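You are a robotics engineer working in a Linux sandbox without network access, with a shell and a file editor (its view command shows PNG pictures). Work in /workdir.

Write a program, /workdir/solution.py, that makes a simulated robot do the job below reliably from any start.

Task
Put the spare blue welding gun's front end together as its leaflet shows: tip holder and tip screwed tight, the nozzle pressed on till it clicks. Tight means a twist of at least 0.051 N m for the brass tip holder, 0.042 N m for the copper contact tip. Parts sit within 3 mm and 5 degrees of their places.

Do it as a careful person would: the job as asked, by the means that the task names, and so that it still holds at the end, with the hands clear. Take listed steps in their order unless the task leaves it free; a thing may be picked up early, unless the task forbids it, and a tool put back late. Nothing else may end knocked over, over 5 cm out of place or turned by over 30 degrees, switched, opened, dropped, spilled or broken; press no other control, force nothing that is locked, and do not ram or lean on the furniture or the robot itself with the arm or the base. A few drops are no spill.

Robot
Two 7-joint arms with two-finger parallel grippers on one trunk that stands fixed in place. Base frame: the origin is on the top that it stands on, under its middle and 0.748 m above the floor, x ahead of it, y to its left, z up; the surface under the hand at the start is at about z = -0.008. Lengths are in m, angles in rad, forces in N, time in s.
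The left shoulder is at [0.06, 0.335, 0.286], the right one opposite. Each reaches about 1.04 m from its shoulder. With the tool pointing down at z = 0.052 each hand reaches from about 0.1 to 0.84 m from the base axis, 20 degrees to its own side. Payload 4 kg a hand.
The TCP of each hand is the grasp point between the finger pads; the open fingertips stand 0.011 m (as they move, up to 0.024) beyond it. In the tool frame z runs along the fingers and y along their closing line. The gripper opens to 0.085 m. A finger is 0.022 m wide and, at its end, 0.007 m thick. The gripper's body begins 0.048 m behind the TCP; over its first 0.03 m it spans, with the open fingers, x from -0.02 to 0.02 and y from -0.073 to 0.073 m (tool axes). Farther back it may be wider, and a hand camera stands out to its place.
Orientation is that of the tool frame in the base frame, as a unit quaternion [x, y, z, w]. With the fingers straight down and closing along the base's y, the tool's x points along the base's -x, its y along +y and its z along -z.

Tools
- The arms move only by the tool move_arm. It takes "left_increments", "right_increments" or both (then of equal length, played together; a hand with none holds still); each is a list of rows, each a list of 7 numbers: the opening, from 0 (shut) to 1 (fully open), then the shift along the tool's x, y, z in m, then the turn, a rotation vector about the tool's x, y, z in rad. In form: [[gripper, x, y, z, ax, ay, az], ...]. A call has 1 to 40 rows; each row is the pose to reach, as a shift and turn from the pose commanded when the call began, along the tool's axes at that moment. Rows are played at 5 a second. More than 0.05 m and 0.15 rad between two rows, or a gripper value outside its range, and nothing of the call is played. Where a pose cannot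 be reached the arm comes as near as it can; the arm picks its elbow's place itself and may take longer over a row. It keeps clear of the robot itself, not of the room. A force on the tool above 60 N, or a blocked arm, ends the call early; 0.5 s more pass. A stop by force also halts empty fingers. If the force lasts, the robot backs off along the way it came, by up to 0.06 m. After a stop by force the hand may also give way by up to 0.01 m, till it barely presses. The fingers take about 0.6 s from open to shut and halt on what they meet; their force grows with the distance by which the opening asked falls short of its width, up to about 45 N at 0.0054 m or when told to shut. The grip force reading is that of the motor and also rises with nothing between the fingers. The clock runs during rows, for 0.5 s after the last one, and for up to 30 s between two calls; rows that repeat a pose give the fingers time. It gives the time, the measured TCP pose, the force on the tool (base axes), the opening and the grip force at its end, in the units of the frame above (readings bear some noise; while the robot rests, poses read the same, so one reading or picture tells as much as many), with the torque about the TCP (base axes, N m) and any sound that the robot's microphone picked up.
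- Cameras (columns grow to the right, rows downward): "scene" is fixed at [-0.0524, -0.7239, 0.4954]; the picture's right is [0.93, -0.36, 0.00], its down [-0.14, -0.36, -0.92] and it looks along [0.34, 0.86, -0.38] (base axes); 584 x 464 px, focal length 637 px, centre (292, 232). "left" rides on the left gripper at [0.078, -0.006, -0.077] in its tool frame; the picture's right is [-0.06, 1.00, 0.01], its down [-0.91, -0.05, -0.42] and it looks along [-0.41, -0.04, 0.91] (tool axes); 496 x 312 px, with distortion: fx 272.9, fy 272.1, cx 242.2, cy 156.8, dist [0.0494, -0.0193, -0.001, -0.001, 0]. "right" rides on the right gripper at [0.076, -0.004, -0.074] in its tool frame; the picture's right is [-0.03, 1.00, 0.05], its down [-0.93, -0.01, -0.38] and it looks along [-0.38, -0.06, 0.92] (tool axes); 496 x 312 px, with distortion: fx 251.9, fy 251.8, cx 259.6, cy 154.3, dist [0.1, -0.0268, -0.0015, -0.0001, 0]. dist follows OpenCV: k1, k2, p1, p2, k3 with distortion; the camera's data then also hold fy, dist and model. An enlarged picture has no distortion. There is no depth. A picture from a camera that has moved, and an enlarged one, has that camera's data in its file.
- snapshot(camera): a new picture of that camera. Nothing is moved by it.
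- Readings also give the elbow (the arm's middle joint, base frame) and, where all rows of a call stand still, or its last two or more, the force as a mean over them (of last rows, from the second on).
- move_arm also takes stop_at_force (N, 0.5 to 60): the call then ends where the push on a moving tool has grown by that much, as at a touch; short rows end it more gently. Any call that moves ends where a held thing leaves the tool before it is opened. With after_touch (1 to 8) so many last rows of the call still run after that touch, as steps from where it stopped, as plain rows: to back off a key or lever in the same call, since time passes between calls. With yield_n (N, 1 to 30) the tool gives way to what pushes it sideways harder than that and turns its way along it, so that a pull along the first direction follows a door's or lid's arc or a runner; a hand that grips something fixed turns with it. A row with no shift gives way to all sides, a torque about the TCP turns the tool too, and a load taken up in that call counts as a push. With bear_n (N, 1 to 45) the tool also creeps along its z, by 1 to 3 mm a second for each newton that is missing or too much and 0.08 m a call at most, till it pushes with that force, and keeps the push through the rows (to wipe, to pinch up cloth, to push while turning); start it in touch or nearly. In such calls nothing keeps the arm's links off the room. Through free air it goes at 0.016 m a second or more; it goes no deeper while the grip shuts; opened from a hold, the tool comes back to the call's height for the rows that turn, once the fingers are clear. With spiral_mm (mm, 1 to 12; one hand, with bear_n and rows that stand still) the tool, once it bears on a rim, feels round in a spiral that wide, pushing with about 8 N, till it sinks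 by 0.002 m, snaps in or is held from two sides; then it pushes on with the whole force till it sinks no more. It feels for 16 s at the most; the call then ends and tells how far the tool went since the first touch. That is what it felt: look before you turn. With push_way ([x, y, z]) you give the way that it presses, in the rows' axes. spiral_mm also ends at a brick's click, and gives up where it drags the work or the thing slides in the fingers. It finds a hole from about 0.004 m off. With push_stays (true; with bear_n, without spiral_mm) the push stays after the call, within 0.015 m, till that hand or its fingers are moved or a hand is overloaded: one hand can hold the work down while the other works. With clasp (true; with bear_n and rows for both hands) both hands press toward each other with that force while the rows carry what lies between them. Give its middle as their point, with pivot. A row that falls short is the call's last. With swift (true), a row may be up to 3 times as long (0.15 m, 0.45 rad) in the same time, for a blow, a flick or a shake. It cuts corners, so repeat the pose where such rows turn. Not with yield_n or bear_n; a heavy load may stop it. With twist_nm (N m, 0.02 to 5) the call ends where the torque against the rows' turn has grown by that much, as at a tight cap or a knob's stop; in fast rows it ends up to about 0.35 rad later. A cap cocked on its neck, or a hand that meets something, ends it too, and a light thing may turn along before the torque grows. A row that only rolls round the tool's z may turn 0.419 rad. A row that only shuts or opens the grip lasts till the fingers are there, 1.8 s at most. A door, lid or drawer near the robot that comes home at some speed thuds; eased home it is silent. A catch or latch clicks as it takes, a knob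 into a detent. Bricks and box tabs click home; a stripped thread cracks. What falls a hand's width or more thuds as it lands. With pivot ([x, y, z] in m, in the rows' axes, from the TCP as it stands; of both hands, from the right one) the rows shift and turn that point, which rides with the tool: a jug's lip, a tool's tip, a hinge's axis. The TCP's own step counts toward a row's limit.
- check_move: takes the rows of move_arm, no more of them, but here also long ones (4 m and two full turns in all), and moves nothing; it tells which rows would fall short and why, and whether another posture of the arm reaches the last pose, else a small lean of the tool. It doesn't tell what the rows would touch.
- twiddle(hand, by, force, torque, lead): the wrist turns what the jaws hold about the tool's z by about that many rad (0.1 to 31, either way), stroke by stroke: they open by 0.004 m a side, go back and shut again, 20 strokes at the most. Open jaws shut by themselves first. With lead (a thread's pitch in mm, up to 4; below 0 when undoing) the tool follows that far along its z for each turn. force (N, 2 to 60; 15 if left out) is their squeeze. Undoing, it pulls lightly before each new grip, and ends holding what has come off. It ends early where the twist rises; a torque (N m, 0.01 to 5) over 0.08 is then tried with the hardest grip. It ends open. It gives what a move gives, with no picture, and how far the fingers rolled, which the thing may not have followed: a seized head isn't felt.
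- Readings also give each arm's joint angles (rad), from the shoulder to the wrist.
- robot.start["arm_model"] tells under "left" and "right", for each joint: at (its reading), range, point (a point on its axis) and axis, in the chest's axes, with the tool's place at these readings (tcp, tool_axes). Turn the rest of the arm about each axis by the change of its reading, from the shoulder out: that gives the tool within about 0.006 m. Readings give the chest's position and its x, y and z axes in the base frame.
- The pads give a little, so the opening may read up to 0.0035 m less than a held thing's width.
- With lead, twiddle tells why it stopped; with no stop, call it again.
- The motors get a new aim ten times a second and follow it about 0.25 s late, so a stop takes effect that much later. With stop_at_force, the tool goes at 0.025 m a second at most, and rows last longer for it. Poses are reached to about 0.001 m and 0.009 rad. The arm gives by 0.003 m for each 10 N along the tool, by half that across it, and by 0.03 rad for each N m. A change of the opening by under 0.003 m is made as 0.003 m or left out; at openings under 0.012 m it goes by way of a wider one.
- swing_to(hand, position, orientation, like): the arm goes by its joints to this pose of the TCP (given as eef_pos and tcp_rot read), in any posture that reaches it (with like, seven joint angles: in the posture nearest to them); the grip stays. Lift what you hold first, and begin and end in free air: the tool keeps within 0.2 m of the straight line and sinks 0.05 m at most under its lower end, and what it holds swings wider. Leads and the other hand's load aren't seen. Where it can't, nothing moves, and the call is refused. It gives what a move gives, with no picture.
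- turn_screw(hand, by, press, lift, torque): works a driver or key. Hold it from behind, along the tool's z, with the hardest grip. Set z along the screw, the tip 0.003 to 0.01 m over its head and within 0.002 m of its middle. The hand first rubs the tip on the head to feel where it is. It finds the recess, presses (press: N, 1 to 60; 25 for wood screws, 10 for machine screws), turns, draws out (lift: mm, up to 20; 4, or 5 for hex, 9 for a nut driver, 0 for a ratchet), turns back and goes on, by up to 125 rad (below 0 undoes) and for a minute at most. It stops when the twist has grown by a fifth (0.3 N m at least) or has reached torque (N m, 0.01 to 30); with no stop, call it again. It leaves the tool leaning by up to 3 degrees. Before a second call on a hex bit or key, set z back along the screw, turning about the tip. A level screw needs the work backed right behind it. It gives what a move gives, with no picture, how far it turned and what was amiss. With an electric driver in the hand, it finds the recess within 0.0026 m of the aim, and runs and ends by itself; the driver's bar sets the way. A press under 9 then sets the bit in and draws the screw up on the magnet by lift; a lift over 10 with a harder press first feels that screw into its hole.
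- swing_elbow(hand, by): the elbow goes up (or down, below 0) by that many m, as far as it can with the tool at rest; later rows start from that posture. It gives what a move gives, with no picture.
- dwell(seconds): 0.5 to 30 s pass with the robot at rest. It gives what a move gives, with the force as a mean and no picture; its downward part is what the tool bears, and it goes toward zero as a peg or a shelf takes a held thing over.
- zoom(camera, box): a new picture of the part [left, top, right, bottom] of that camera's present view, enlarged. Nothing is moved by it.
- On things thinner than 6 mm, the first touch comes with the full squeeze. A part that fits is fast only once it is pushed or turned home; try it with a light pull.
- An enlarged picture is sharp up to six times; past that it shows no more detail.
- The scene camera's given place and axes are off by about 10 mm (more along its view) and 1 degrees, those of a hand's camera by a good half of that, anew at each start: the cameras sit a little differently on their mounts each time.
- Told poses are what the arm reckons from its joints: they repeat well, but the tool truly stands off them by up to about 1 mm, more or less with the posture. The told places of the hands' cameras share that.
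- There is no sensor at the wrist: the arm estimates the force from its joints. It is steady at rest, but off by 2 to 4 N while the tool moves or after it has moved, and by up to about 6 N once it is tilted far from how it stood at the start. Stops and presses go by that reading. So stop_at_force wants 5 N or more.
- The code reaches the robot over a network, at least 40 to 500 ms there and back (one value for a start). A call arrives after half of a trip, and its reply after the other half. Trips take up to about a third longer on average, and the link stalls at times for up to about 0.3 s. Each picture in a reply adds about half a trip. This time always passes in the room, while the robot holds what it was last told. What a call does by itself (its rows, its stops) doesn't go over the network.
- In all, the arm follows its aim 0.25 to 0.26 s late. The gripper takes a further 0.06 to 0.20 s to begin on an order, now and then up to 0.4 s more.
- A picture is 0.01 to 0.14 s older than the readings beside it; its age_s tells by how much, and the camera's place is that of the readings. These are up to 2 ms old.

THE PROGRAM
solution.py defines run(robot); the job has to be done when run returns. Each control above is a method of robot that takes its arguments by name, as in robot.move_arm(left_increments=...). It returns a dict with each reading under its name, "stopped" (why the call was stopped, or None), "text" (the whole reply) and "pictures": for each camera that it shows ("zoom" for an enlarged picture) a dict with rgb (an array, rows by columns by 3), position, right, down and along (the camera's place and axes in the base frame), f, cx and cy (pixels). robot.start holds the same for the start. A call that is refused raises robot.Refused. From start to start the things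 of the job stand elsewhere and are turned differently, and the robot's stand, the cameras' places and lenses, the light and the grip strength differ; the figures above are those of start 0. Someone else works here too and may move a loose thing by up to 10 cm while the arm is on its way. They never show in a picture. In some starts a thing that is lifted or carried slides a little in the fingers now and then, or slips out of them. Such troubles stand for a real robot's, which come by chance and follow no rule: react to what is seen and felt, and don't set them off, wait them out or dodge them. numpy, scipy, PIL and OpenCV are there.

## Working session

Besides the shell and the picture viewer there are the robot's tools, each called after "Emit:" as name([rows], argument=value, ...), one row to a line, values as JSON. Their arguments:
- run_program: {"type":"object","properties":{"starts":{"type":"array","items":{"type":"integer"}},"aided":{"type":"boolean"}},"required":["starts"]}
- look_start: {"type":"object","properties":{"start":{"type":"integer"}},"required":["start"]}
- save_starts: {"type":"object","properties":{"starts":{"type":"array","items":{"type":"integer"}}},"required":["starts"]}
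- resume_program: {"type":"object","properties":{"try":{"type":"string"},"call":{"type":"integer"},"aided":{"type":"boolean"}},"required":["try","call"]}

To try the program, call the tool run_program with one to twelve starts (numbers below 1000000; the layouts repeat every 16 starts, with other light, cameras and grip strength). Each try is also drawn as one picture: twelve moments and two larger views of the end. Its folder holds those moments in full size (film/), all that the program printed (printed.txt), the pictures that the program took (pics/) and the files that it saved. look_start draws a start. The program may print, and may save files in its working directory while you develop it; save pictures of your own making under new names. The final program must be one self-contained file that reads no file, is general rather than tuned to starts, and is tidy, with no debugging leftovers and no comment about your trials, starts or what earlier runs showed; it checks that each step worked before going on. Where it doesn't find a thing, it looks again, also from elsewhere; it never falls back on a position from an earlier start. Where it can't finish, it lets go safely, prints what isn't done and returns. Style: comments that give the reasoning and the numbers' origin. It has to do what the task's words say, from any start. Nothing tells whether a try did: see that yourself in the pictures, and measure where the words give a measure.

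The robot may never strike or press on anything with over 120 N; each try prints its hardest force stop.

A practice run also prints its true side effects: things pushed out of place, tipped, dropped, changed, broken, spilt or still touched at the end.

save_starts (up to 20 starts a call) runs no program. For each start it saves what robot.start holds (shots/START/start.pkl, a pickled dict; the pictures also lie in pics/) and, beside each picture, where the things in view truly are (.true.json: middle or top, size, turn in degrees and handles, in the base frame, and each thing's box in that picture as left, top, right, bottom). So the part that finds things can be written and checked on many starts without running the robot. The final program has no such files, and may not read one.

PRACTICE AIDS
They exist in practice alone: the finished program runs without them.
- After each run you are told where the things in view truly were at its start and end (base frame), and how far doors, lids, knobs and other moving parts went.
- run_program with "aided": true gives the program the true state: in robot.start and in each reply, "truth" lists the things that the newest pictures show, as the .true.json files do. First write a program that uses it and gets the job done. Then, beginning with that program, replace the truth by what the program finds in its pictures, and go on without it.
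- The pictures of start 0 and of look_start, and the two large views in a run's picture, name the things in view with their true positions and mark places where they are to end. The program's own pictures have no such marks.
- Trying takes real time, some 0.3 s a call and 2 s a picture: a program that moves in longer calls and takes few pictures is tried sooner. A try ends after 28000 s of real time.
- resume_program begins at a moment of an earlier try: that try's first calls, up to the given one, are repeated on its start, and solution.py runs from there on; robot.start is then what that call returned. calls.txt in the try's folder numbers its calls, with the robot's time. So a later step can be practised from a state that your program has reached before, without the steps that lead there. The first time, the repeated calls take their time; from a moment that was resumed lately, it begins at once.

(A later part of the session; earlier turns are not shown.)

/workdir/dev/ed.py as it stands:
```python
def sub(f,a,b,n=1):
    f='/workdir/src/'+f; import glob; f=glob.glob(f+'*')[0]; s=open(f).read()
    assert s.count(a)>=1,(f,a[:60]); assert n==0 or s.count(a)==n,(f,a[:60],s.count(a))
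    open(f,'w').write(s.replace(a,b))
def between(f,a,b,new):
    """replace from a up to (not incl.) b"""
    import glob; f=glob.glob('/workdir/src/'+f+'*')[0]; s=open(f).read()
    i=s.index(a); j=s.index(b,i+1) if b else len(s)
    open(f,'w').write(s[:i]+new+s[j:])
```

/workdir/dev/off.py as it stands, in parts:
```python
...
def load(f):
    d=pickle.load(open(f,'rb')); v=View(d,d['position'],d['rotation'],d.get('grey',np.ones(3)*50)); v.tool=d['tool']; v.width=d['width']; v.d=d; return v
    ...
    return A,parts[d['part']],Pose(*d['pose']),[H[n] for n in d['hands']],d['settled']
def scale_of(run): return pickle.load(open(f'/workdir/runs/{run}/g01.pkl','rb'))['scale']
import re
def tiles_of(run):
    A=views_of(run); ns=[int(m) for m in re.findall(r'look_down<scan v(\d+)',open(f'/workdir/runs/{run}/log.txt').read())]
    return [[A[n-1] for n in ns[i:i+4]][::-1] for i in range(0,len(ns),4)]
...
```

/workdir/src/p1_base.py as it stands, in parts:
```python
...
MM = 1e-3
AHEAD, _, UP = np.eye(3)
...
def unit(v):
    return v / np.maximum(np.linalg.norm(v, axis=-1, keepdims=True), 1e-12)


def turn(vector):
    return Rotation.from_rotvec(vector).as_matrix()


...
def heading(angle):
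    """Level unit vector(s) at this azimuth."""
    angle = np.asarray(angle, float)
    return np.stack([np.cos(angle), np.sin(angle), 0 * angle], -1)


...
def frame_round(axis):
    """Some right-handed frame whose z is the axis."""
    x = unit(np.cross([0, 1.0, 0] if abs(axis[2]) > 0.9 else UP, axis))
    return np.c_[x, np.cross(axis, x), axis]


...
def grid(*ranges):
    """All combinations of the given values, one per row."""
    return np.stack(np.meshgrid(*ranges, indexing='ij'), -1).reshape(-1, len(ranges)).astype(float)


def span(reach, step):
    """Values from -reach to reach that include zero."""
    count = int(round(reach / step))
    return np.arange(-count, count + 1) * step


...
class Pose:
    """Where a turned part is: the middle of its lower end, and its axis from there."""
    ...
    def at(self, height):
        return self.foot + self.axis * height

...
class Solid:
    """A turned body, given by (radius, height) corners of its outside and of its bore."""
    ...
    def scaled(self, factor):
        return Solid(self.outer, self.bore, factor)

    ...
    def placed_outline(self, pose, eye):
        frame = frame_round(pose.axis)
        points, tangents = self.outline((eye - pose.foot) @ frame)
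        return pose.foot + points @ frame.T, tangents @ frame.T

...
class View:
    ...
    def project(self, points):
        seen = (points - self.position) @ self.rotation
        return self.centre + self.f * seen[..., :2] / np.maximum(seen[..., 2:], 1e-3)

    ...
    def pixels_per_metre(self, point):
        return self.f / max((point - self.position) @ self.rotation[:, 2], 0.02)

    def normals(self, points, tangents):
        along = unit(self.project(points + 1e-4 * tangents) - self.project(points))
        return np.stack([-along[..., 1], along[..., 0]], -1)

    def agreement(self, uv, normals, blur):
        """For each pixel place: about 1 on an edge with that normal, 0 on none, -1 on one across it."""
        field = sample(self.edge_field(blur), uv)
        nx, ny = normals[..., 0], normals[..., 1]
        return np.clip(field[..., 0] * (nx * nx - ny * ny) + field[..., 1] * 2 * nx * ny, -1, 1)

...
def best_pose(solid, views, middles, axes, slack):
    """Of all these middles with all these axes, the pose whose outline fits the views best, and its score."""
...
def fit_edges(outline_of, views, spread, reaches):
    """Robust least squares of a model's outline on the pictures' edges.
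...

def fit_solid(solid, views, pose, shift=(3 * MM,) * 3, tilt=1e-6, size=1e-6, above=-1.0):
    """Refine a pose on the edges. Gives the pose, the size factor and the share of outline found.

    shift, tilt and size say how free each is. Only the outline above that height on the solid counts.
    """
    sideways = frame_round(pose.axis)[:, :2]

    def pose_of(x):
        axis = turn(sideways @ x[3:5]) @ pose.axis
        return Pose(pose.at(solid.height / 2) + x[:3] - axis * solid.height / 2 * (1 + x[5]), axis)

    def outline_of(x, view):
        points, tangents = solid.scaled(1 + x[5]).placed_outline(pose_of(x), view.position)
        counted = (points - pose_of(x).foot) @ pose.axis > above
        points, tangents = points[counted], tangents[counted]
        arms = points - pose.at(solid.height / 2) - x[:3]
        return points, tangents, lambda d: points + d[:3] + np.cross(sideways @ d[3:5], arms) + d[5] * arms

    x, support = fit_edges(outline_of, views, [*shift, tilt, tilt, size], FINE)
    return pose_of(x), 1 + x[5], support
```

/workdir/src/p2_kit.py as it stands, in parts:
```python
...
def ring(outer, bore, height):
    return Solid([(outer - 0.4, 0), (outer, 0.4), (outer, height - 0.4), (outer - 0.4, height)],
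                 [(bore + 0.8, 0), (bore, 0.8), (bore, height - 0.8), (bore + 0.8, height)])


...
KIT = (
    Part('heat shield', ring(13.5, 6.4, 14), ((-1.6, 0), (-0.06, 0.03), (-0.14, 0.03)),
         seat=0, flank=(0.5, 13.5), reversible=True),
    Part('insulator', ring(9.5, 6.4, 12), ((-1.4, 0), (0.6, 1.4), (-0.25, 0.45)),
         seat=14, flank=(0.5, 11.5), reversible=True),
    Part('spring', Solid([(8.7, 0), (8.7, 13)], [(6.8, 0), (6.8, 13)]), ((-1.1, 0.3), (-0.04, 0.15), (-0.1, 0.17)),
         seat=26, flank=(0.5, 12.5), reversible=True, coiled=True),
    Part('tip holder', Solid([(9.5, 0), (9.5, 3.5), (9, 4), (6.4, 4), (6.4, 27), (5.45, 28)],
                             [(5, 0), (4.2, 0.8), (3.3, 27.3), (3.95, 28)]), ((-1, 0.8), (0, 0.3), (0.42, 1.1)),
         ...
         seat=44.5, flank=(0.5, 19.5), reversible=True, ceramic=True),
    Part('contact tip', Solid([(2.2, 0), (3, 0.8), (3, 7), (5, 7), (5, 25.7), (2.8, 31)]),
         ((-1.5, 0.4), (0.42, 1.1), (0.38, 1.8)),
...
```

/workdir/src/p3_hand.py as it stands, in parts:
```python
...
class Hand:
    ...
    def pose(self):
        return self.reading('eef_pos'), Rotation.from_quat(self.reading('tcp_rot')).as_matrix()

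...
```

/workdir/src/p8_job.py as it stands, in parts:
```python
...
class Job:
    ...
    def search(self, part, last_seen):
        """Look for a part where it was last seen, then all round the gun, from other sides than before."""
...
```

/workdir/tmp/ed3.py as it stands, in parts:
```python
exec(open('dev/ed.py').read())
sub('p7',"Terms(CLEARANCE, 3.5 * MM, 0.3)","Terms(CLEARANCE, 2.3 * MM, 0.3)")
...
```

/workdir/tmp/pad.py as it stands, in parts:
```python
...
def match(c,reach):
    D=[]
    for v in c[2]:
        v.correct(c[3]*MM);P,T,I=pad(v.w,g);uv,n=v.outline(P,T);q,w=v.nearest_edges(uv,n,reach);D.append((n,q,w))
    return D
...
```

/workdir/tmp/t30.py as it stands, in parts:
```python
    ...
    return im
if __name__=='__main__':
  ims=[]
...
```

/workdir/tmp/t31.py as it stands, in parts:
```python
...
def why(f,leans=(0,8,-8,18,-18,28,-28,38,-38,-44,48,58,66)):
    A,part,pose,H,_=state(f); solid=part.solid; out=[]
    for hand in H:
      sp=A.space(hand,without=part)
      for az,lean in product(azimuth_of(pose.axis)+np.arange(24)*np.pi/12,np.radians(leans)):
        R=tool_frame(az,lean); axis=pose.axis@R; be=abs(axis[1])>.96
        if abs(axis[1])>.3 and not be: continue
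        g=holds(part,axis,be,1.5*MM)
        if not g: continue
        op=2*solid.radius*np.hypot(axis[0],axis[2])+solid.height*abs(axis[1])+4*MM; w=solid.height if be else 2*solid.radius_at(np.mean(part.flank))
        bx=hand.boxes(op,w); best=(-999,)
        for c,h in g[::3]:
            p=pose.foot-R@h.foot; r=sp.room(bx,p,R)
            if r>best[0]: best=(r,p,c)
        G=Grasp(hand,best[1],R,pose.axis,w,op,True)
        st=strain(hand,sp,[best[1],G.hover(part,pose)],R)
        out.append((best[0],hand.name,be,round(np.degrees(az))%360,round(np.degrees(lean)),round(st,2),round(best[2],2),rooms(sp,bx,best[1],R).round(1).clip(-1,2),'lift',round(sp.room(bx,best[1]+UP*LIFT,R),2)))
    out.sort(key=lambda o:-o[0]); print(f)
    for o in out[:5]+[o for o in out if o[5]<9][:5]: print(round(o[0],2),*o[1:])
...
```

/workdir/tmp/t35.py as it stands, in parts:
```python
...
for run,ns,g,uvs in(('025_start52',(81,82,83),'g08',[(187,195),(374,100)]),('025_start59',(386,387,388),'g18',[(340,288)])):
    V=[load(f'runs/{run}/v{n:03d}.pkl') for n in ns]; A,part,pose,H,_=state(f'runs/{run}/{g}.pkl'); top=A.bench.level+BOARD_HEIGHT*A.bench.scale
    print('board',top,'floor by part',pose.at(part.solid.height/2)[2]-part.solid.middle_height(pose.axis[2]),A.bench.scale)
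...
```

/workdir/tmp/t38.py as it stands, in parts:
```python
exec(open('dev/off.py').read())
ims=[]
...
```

View /workdir/tmp/a.png

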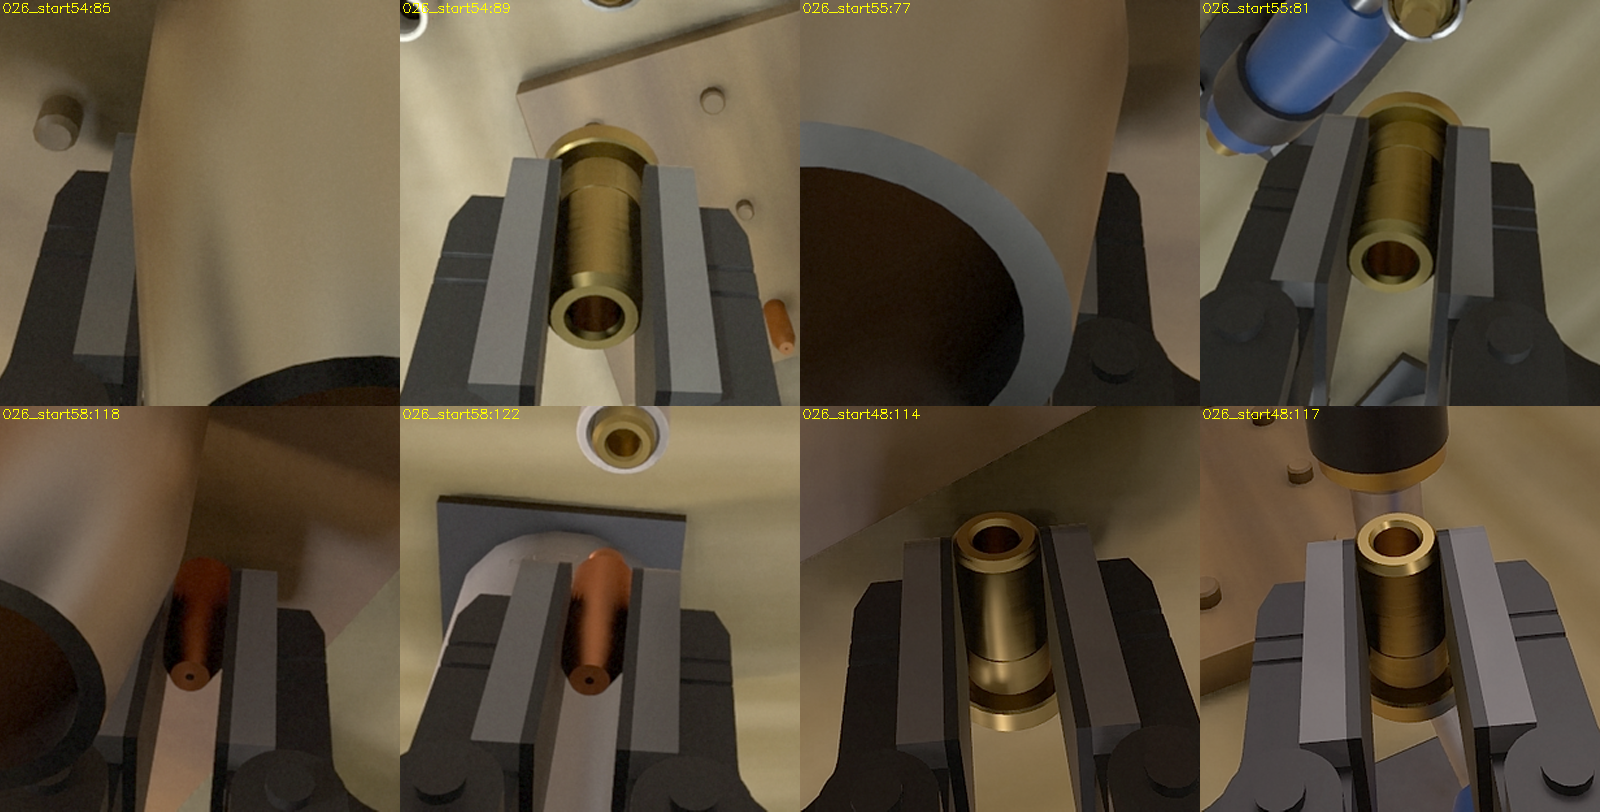

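```bash
cd /workdir; cat > tmp/t39.py <<'E'
exec(open('dev/off.py').read())
import os
def sights():
  for run in sorted(os.listdir('runs')):
    if run[:3] not in('023','024','025','026') or not os.path.exists(f'runs/{run}/g01.pkl'): continue
    k=scale_of(run); parts={p.name:p.scaled(k) for p in KIT}; n=None
    for l in open(f'runs/{run}/log.txt'):
        m=re.search(r'zoom . (sight_hold|measure_hold).* v(\d+)',l)
        if m: n=int(m.group(2)); continue
        m=re.match(r'  # (hold|first) ([a-z ]+) ',l)
        if m and n:
            v=load(f'runs/{run}/v{n:03d}.pkl'); P=parts[m.group(2)]; t=v.d['truth'].get(P.name.split()[-1])
            if t and t['tilt'] in(0,1,180): yield run,n,P,v,Pose(np.array(t['centre'])-UP*P.solid.height/2,UP),k
            n=None
def circle_fit(v,c,r):
    # level circle of radius r: free 3D position
    def outline_of(x,view):
        o=heading(np.arange(80)*np.pi/40); P=c+x+o*r
        return P,np.cross(UP,o),lambda d:P+d
    x,s=fit_edges(outline_of,[v],[20*MM]*3,np.array([.3,.25,.2,.2,.15,.15])*MM); return c+x,s
if __name__=='__main__':
  R={}
  for run,n,P,v,p,k in sights():
    if P.name in('spring',): continue
    s=P.solid; top=p.at(s.height); ray=unit(top-v.position); F=frame_round(ray)
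    q,sc=best_pose(s,[v],p.at(s.height/2)+grid(span(2,.15),span(2,.15),[0])*MM@F.T,[UP],.15*MM)
    if sc<.15: continue
    out=[]
    for r,h in [s.outer[-1]]+([s.bore[-1]] if len(s.bore) else []):
        c,sup=circle_fit(v,q.at(h),r); out+=[(c-q.at(h))@ray*1e3,sup]
    f=fit_solid(s,[v],q,shift=(20*MM,)*3)[0]; out.append((f.foot-q.foot)@ray*1e3)
    R.setdefault(P.name,[]).append((run[2]+'_'+run[-2:],out))
  for name,l in R.items():
    a=np.array([x[1] for x in l]); print(name,len(a),'mean',np.median(a,0).round(1),'std',a.std(0).round(1))
    if name in('contact tip','tip holder'): print('   ',' '.join(f"{x[0]}:"+'/'.join('%.1f'%y for y in x[1][::2]) for x in l))
E
time python3 tmp/t39.py
```

```text
heat shield 37 mean [-0.8  0.7  0.6  0.8 -0.4] std [0.8 0.1 1.1 0.2 0.5]
insulator 37 mean [-0.9  0.8  0.6  0.8 -0.4] std [0.7 0.1 0.7 0.1 0.6]
tip holder 22 mean [-2.3  0.9  0.9  1.  -0.1] std [2.  0.1 1.1 0.2 0.6]
    3_50:-3.0/2.4/0.1 4_49:-2.2/2.9/0.8 4_56:-3.5/-0.0/-1.2 4_57:-1.7/1.3/0.6 4_58:-0.7/0.3/0.0 4_62:-3.0/-0.2/-0.1 4_63:-2.5/0.2/-0.1 5_49:-3.0/1.0/-0.3 5_49:-2.5/2.1/0.7 5_51:-3.3/-0.1/-1.3 5_51:-2.3/0.9/-0.2 5_52:-8.4/1.2/-0.2 6_52:-9.4/3.0/0.4 6_56:-1.7/-2.0/-1.0 6_58:-1.5/0.5/-0.5 6_58:-2.0/1.6/0.0 6_60:-1.7/0.6/0.4 6_60:-1.3/0.8/1.1 6_61:-2.6/1.4/-1.1 6_61:-2.4/2.0/0.2 6_63:-1.9/0.7/-0.1 6_63:-2.0/0.8/0.2
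diffuser 22 mean [-4.2  0.8 -3.   0.8 -2.8] std [1.  0.1 1.1 0.2 0.8]
contact tip 26 mean [-1.3  0.9  0.2] std [0.7 0.1 2. ]
    3_50:-1.8/2.6 4_49:-2.0/0.9 4_56:-2.1/0.2 4_57:-1.3/1.6 4_58:0.5/-5.0 4_62:-2.2/-0.0 4_63:-1.3/-3.6 5_49:-1.4/1.1 5_49:-1.7/2.3 5_51:-1.7/-1.6 5_51:-1.3/1.6 5_59:-2.6/-1.8 5_59:-2.2/-1.8 6_54:-2.4/-0.4 6_54:-1.2/1.9 6_55:-0.5/0.3 6_55:-0.9/3.1 6_56:-0.7/0.3 6_56:-1.2/-0.5 6_58:-0.1/0.2 6_60:-0.4/-0.3 6_60:-0.1/1.5 6_61:-1.3/-1.6 6_61:-0.8/1.1 6_63:-1.1/-2.4 6_63:-1.2/-3.4
nozzle 23 mean [-1.7  1.  -1.3  1.  -0.5] std [1.4 0.1 1.8 0.3 0.5]
real	0m16.939s
user	0m16.256s
sys	0m0.459s
```

```bash
cd /workdir && for s in 54 56 60 63; do grep -B2 "# hold insul\|# hold diff" runs/026_start$s/log.txt | grep pick_up | sed 's/.* w //' | tr '\n' ' '; echo; done
cat > tmp/ed4.py <<'E'
exec(open('dev/ed.py').read())
sub('p1',"size=1e-6, above=-1.0):","size=1e-6, above=-1.0, flanks=True):")
sub('p1',"Only the outline above that height on the solid counts.","Only the outline above that height on the solid counts,\n    and without flanks only its rims.")
sub('p1',"counted = (points - pose_of(x).foot) @ pose.axis > above","counted = ((points - pose_of(x).foot) @ pose.axis > above) & (flanks | (np.abs(tangents @ pose.axis) < 0.5))")
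E
python3 tmp/ed4.py; cat > tmp/t40.py <<'E'
__name__='x'; exec(open('tmp/t39.py').read())
rng=np.random.default_rng(0); R={}
for run,n,P,v,p,k in sights():
    s=P.solid; pos,rot=v.tool; closing=rot[:,1]
    if P.name=='diffuser': s=ring(9.7,7,20).scaled(k)
    if P.name=='contact tip': s=Solid([(2.2, 0), (3, 0.8), (3, 7), (5, 7), (5, 25.7), (2.83, 31)]).scaled(k)
    if len(R.get(P.name,[]))>(25 if P.pitch else 9): continue
    true=p.at(s.height/2); middle=true+rot@(rng.uniform(-4,4,3)*[1,0,1])*MM; middle-=closing*((middle-pos)@closing); axis=turn(closing*rng.uniform(-.1,.1))@UP
    along=unit((middle-v.position)@rot*[1,0,1])@rot.T; frame=np.array([np.cross(closing,along),closing,along])
    f,sc=best_pose(s,[v],middle+grid(span(8*MM,.25*MM),[0],span(8*MM,2*MM))@frame,turn(span(.2,.05)[:,None]*closing)@axis,.25*MM)
    if sc<.15: continue
    out=[]; e=lambda q:[(q.at(s.height/2)-true)@along*1e3,(q.at(s.height/2)-true)@frame[0]*1e3,np.cross(UP,q.axis)@closing*100]
    a=fit_solid(s,[v],f,shift=(10*MM,)*3,tilt=.05)[0]; b=fit_solid(s,[v],f,shift=(10*MM,)*3,tilt=.05,flanks=False)[0]
    c=fit_solid(s,[v],b,shift=(20*MM,)*3,above=s.height-1.5*MM,flanks=False)[0]
    R.setdefault(P.name,[]).append([e(f),e(a),e(b),e(c)])
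for name,l in R.items():
    a=np.array(l); print(name,len(a))
    for i,t in enumerate(['coarse','all','rims','top']): print('   ',t,np.median(a[:,i],0).round(1),a[:,i].std(0).round(1),np.abs(a[:,i,0]-np.median(a[:,i,0])).max().round(1))
E
time python3 tmp/t40.py
```

```text
18.5   18.7   
18.0   18.7   
20.5   20.8   
19.2   19.5   
heat shield 10
    coarse [-0.5 -0.1  0.3] [0.7 0.5 1.7] 1.2
    all [-0.2 -0.1 -0.2] [0.5 0.4 0.2] 1.1
    rims [-0.3 -0.1 -0.2] [0.5 0.4 0.2] 1.0
    top [-0.2 -0.1 -0.2] [0.5 0.4 0.2] 1.1
insulator 10
    coarse [ 0.  -0.2 -0.3] [0.7 0.5 1.3] 1.3
    all [-0.  -0.2 -0.1] [0.6 0.5 0.4] 1.5
    rims [-0.1 -0.2 -0.1] [0.6 0.5 0.4] 1.5
    top [ 0.  -0.2 -0.1] [0.6 0.5 0.4] 1.5
spring 10
    coarse [ 3.3 -0.3 -8.8] [1.6 0.6 4.2] 3.7
    all [ 2.5 -0.3 -7.6] [1.6 0.6 3.7] 3.7
    rims [ 2.9 -0.3 -7.8] [1.7 0.6 3.9] 4.1
    top [ 3.2 -0.3 -7.8] [1.8 0.6 3.9] 4.0
tip holder 22
    coarse [ 0.5 -0.2 -0.3] [2.8 0.5 6.1] 6.3
    all [-0.1 -0.2 -0. ] [2.5 0.4 4.8] 6.9
    rims [-0.6 -0.2 -0.7] [3.  0.4 5.3] 8.5
    top [-0.6 -0.4 -0.7] [3.4 0.4 5.3] 9.4
diffuser 10
    coarse [-0.7 -0.6 -0.1] [1.2 0.4 2.6] 3.0
    all [-0.9 -0.4  0.1] [1.  0.4 1.5] 2.5
    rims [-1.  -0.4  0.1] [0.7 0.4 1.3] 1.4
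    top [-0.8 -0.5  0.1] [0.5 0.4 1.3] 1.0
contact tip 26
    coarse [ 3.2 -0.3  2.9] [1.7 0.5 2.2] 5.1
    all [ 4.8 -0.3  3.6] [5.1 0.6 4.7] 10.7
    rims [ 0.4 -0.3 -0.3] [0.8 0.5 1.2] 2.1
    top [ 0.  -0.3 -0.3] [0.8 0.5 1.2] 1.6
nozzle 10
    coarse [ 0.4 -0.3  1.4] [3.6 1.2 3.8] 10.3
    all [-0.6 -0.5 -0.1] [3.6 1.2 4.3] 9.5
    rims [-1.  -0.4 -0.2] [3.3 1.2 4.2] 8.9
    top [-1.2 -0.4 -0.2] [2.7 1.6 4.2] 8.4
real	0m12.868s
user	0m12.853s
sys	0m0.288s
```

```bash
cd /workdir && cat > tmp/t41.py <<'E'
__name__='x'; exec(open('tmp/t39.py').read())
rng=np.random.default_rng(0); R={}
def rimscore(s,v,q):
    P,T=s.placed_outline(q,v.position); k=np.abs(T@q.axis)<.5; P,T=P[k],T[k]
    return v.agreement(v.project(P),v.normals(P,T),.15*MM*v.pixels_per_metre(q.foot)).mean()
for run,n,P,v,p,k in sights():
    s=P.solid; pos,rot=v.tool; closing=rot[:,1]
    if P.name not in('tip holder','nozzle'): continue
    if len(R.get(P.name,[]))>(25 if P.pitch else 9): continue
    true=p.at(s.height/2); middle=true+rot@(rng.uniform(-4,4,3)*[1,0,1])*MM; middle-=closing*((middle-pos)@closing); axis=turn(closing*rng.uniform(-.1,.1))@UP
    along=unit((middle-v.position)@rot*[1,0,1])@rot.T; frame=np.array([np.cross(closing,along),closing,along])
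    e=lambda q:np.array([(q.at(s.height/2)-true)@along*1e3,(q.at(s.height/2)-true)@frame[0]*1e3,np.cross(UP,q.axis)@closing*100,100*rimscore(s,v,q)]).round(1)
    t=time.time(); C=[]
    for sw in span(.2,.05):
        f,sc=best_pose(s,[v],middle+grid(span(8*MM,.25*MM),span(.3*MM,.3*MM),span(8*MM,2*MM))@frame,[turn(sw*closing)@axis],.25*MM); C.append((sc,f))
    C.sort(key=lambda c:-c[0])
    if C[0][0]<.15: continue
    F=[fit_solid(s,[v],f,shift=(10*MM,)*3,tilt=.05,flanks=False)[0] for sc,f in C[:4]]; b=max(F,key=lambda q:rimscore(s,v,q))
    R.setdefault(P.name,[]).append(e(b)); print(P.name,run[2:],n,e(F[0]),e(b),round(time.time()-t,1))
E
time python3 tmp/t41.py
```

```text
tip holder 3_start50 107 [ 6.9 -1.  12.2 33.5] [-0.6 -1.  -0.3 39.8] 0.2
nozzle 3_start50 143 [-0.8 -1.3 -0.5 53.8] [-0.8 -1.3 -0.5 53.8] 0.2
tip holder 4_start49 79 [-0.2  0.1 -0.9 47.6] [-0.2  0.1 -0.9 47.6] 0.2
nozzle 4_start49 111 [-1.1 -0.4 -0.2 65.7] [-1.1 -0.4 -0.2 65.7] 0.2
tip holder 4_start56 83 [ 5.  -0.2  4.2 36.3] [-1.9 -0.6 -0.8 46.2] 0.2
nozzle 4_start56 119 [-1.9 -0.5 -0.3 54.5] [-1.9 -0.5 -0.3 54.5] 0.2
tip holder 4_start57 79 [ 5.8 -1.1 11.3 34.9] [-0.1 -0.9 -0.6 44.7] 0.2
nozzle 4_start57 115 [-0.5 -0.4 -0.7 55.7] [-0.5 -0.4 -0.7 55.7] 0.2
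tip holder 4_start58 75 [ 7.1  0.6 11.2 38.1] [-0.3  0.5 -0.4 48.8] 0.2
nozzle 4_start58 111 [-0.7  0.9 -0.3 56.7] [-0.7  0.9 -0.3 56.7] 0.2
tip holder 4_start62 95 [ 4.9 -1.  11.6 39.4] [-1.3 -0.9 -1.4 47.1] 0.2
nozzle 4_start62 131 [-1.7 -0.8 -0.9 47.6] [-1.7 -0.8 -0.9 47.6] 0.2
tip holder 4_start63 76 [-0.9 -0.2 -1.2 43.4] [-0.8 -0.2 -1.1 43.4] 0.2
nozzle 4_start63 112 [-1.4  0.4 -0.5 23.9] [-1.4  0.4 -0.5 23.9] 0.2
tip holder 5_start49 91 [-1.2 -0.2 -0.9 49.5] [-1.2 -0.2 -0.9 49.5] 0.2
tip holder 5_start49 95 [-0.5 -0.  -1.2 49. ] [-0.3 -0.  -1.  49.1] 0.2
nozzle 5_start49 130 [-1.  -0.7 -0.1 61.4] [-1.  -0.7 -0.1 61.4] 0.2
nozzle 5_start49 134 [-1.  -0.4 -0.3 66.3] [-1.  -0.4 -0.2 66.3] 0.2
tip holder 5_start51 78 [-2.2 -0.5 -1.3 43.1] [-2.2 -0.5 -1.3 43.1] 0.2
tip holder 5_start51 82 [-0.5  0.  -0.5 44.3] [-0.8  0.  -0.9 44.6] 0.1
nozzle 5_start51 126 [-1.9 -0.6 -0.2 42.1] [-1.9 -0.6 -0.2 42.1] 0.2
tip holder 5_start52 88 [-0.2  0.4 -0.5 58.3] [-0.2  0.4 -0.5 58.3] 0.2
tip holder 6_start52 172 [ 0.  -0.2  1.5 60.2] [-0.  -0.2  1.3 60.4] 0.2
tip holder 6_start56 97 [-1.6 -0.6 -0.6 46.3] [-1.6 -0.6 -0.6 46.3] 0.2
tip holder 6_start58 93 [ 7.3  1.2  4.6 32.7] [-0.8  0.5 -0.3 43.3] 0.2
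tip holder 6_start58 97 [ 6.3 -0.6 12.  32.6] [-0.5 -0.4 -0.6 44.6] 0.2
tip holder 6_start60 91 [-0.7 -0.5 -1.1 52.8] [-0.7 -0.5 -1.1 52.8] 0.2
tip holder 6_start60 95 [ 0.  -0.4 -1.2 52.6] [-0.  -0.4 -1.3 52.6] 0.2
tip holder 6_start61 92 [-1.5  0.3 -0.6 49.3] [-1.5  0.3 -0.6 49.3] 0.3
tip holder 6_start61 96 [ 5.2 -0.7 11.7 42.3] [-0.7 -0.7 -1.1 49.1] 0.2
tip holder 6_start63 89 [-0.9 -0.  -1.2 40.4] [-0.9 -0.  -1.2 40.4] 0.2
tip holder 6_start63 93 [-0.5  0.2 -1.  40.5] [-0.5  0.2 -1.  40.5] 0.1
real	0m7.455s
user	0m7.633s
sys	0m0.136s
```

```bash
cd /workdir; cat > tmp/t42.py <<'E'
__name__='x'; exec(open('tmp/t39.py').read())
D=[x for x in sights() if x[2].name=='spring'][::2]
def rimscore(s,v,q):
    P,T=s.placed_outline(q,v.position); k=np.abs(T@q.axis)<.5; P,T=P[k],T[k]
    return v.agreement(v.project(P),v.normals(P,T),.15*MM*v.pixels_per_metre(q.foot)).mean()
for name,S in [('old',Solid([(8.7,0),(8.7,13)],[(6.8,0),(6.8,13)])),('a',Solid([(8.5,0),(8.5,12.4)],[(7,0),(7,12.4)])),('b',Solid([(8.5,0),(8.5,12)],[(6.8,0),(6.8,12)])),('c',Solid([(8.5,0),(8.5,13.6)],[(6.8,0),(6.8,13.6)])),('d',Solid([(8.5,0),(8.5,11.4)],[(6.9,0),(6.9,11.4)]))]:
  out=[]
  for run,n,P,v,p,k in D:
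    s=S.scaled(k); pos,rot=v.tool; closing=rot[:,1]; true=p.at(P.solid.height/2); middle=true-closing*((true-pos)@closing)
    along=unit((middle-v.position)@rot*[1,0,1])@rot.T; frame=np.array([np.cross(closing,along),closing,along])
    f,sc=best_pose(s,[v],middle+grid(span(6*MM,.25*MM),span(.3*MM,.3*MM),span(8*MM,2*MM))@frame,[UP],.25*MM)
    q=fit_solid(s,[v],f,shift=(10*MM,)*3,flanks=False)[0]
    out.append([(q.at(s.height/2)-true)@along*1e3,(q.at(s.height/2)-true)@frame[0]*1e3,100*rimscore(s,v,q),100*sc,v.width/k*500])
  print(name,len(out),np.median(out,0).round(1),np.std(out,0).round(1))
E
python3 tmp/t42.py; sed -i 's/G=Grasp(hand,best\[1\],R,pose.axis/G=Grasp(hand,best[1],R,pose/; s/G.hover(part,pose)/G.hover(part)/' tmp/t31.py; python3 tmp/t31.py runs/026_start58/g15.pkl; grep -n "no longer" -B4 runs/026_start48/log.txt | grep "#" | tail -4 | cut -c1-170
```

```text
old 15 [ 2.7  0.2 42.5 43.   8.8] [1.8 1.5 5.5 5.5 0.2]
a 15 [ 0.1  0.1 47.2 46.1  8.8] [1.6 1.5 6.7 7.6 0.2]
b 15 [-1.3  0.1 50.6 47.7  8.8] [2.7 1.4 7.3 6.9 0.2]
c 15 [ 6.9  0.7 40.7 38.   8.8] [4.1 1.6 4.7 4.3 0.2]
d 15 [-3.2  0.  47.9 50.   8.8] [2.1 1.6 6.  8.7 0.2]
runs/026_start58/g15.pkl
-0.38 left False 336 -18 inf 1.78 [ 0.1  0.1  1.6  1.3  0.5  1.3  0.9  1.  -0.  -0.4  0.1 -0. ] lift -0.4
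-0.39 right False 336 -18 0.09 1.78 [ 0.1  0.1  1.6  1.3  0.5  1.3  0.9  1.  -0.  -0.4  0.6 -0. ] lift -0.41
-0.53 right False 351 -18 0.08 1.93 [-0.5 -0.5  1.1  1.1  0.4  1.2  0.8  1.2  0.1 -0.5 -0.5 -0. ] lift -0.46
-0.53 left False 351 -18 inf 1.93 [-0.5 -0.5  1.1  1.1  0.4  1.2  0.8  1.2  0.1 -0.4 -0.5 -0. ] lift -0.53
-0.7 right True 81 58 0.07 2.57 [-0.7 -0.7  0.3  0.3 -0.4 -0.7 -0.7 -0.5  1.4  0.6  1.8  0.6] lift -0.69
-0.39 right False 336 -18 0.09 1.78 [ 0.1  0.1  1.6  1.3  0.5  1.3  0.9  1.  -0.  -0.4  0.6 -0. ] lift -0.41
-0.53 right False 351 -18 0.08 1.93 [-0.5 -0.5  1.1  1.1  0.4  1.2  0.8  1.2  0.1 -0.5 -0.5 -0. ] lift -0.46
-0.7 right True 81 58 0.07 2.57 [-0.7 -0.7  0.3  0.3 -0.4 -0.7 -0.7 -0.5  1.4  0.6  1.8  0.6] lift -0.69
-0.75 right False 321 -18 0.1 1.06 [-0.7 -0.7  0.9  0.3 -0.1  0.7  0.2  0.   0.3 -0.8  1.9 -0. ] lift -0.75
-1.15 right True 81 48 0.03 2.52 [-0.9 -0.9  0.4  0.4 -0.6 -0.9 -1.  -1.   1.8  2.   1.2  1. ] lift -1.17
845-  # measure tip holder 0.1621 [-3.2 -0.8 -7.8] [-0.0485 -0.051   0.9975] gap [-5.5 -1.7  4.8] tilt 180
846:  # TROUBLE tip holder it is no longer where it was seen
870-  # measure tip holder 0.1715 [ 0.2 -0.4 -7.8] [-0.0989  0.0501  0.9938] gap [-2.3  0.2  1.2] tilt 180
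871:  # TROUBLE tip holder it is no longer where it was seen
```

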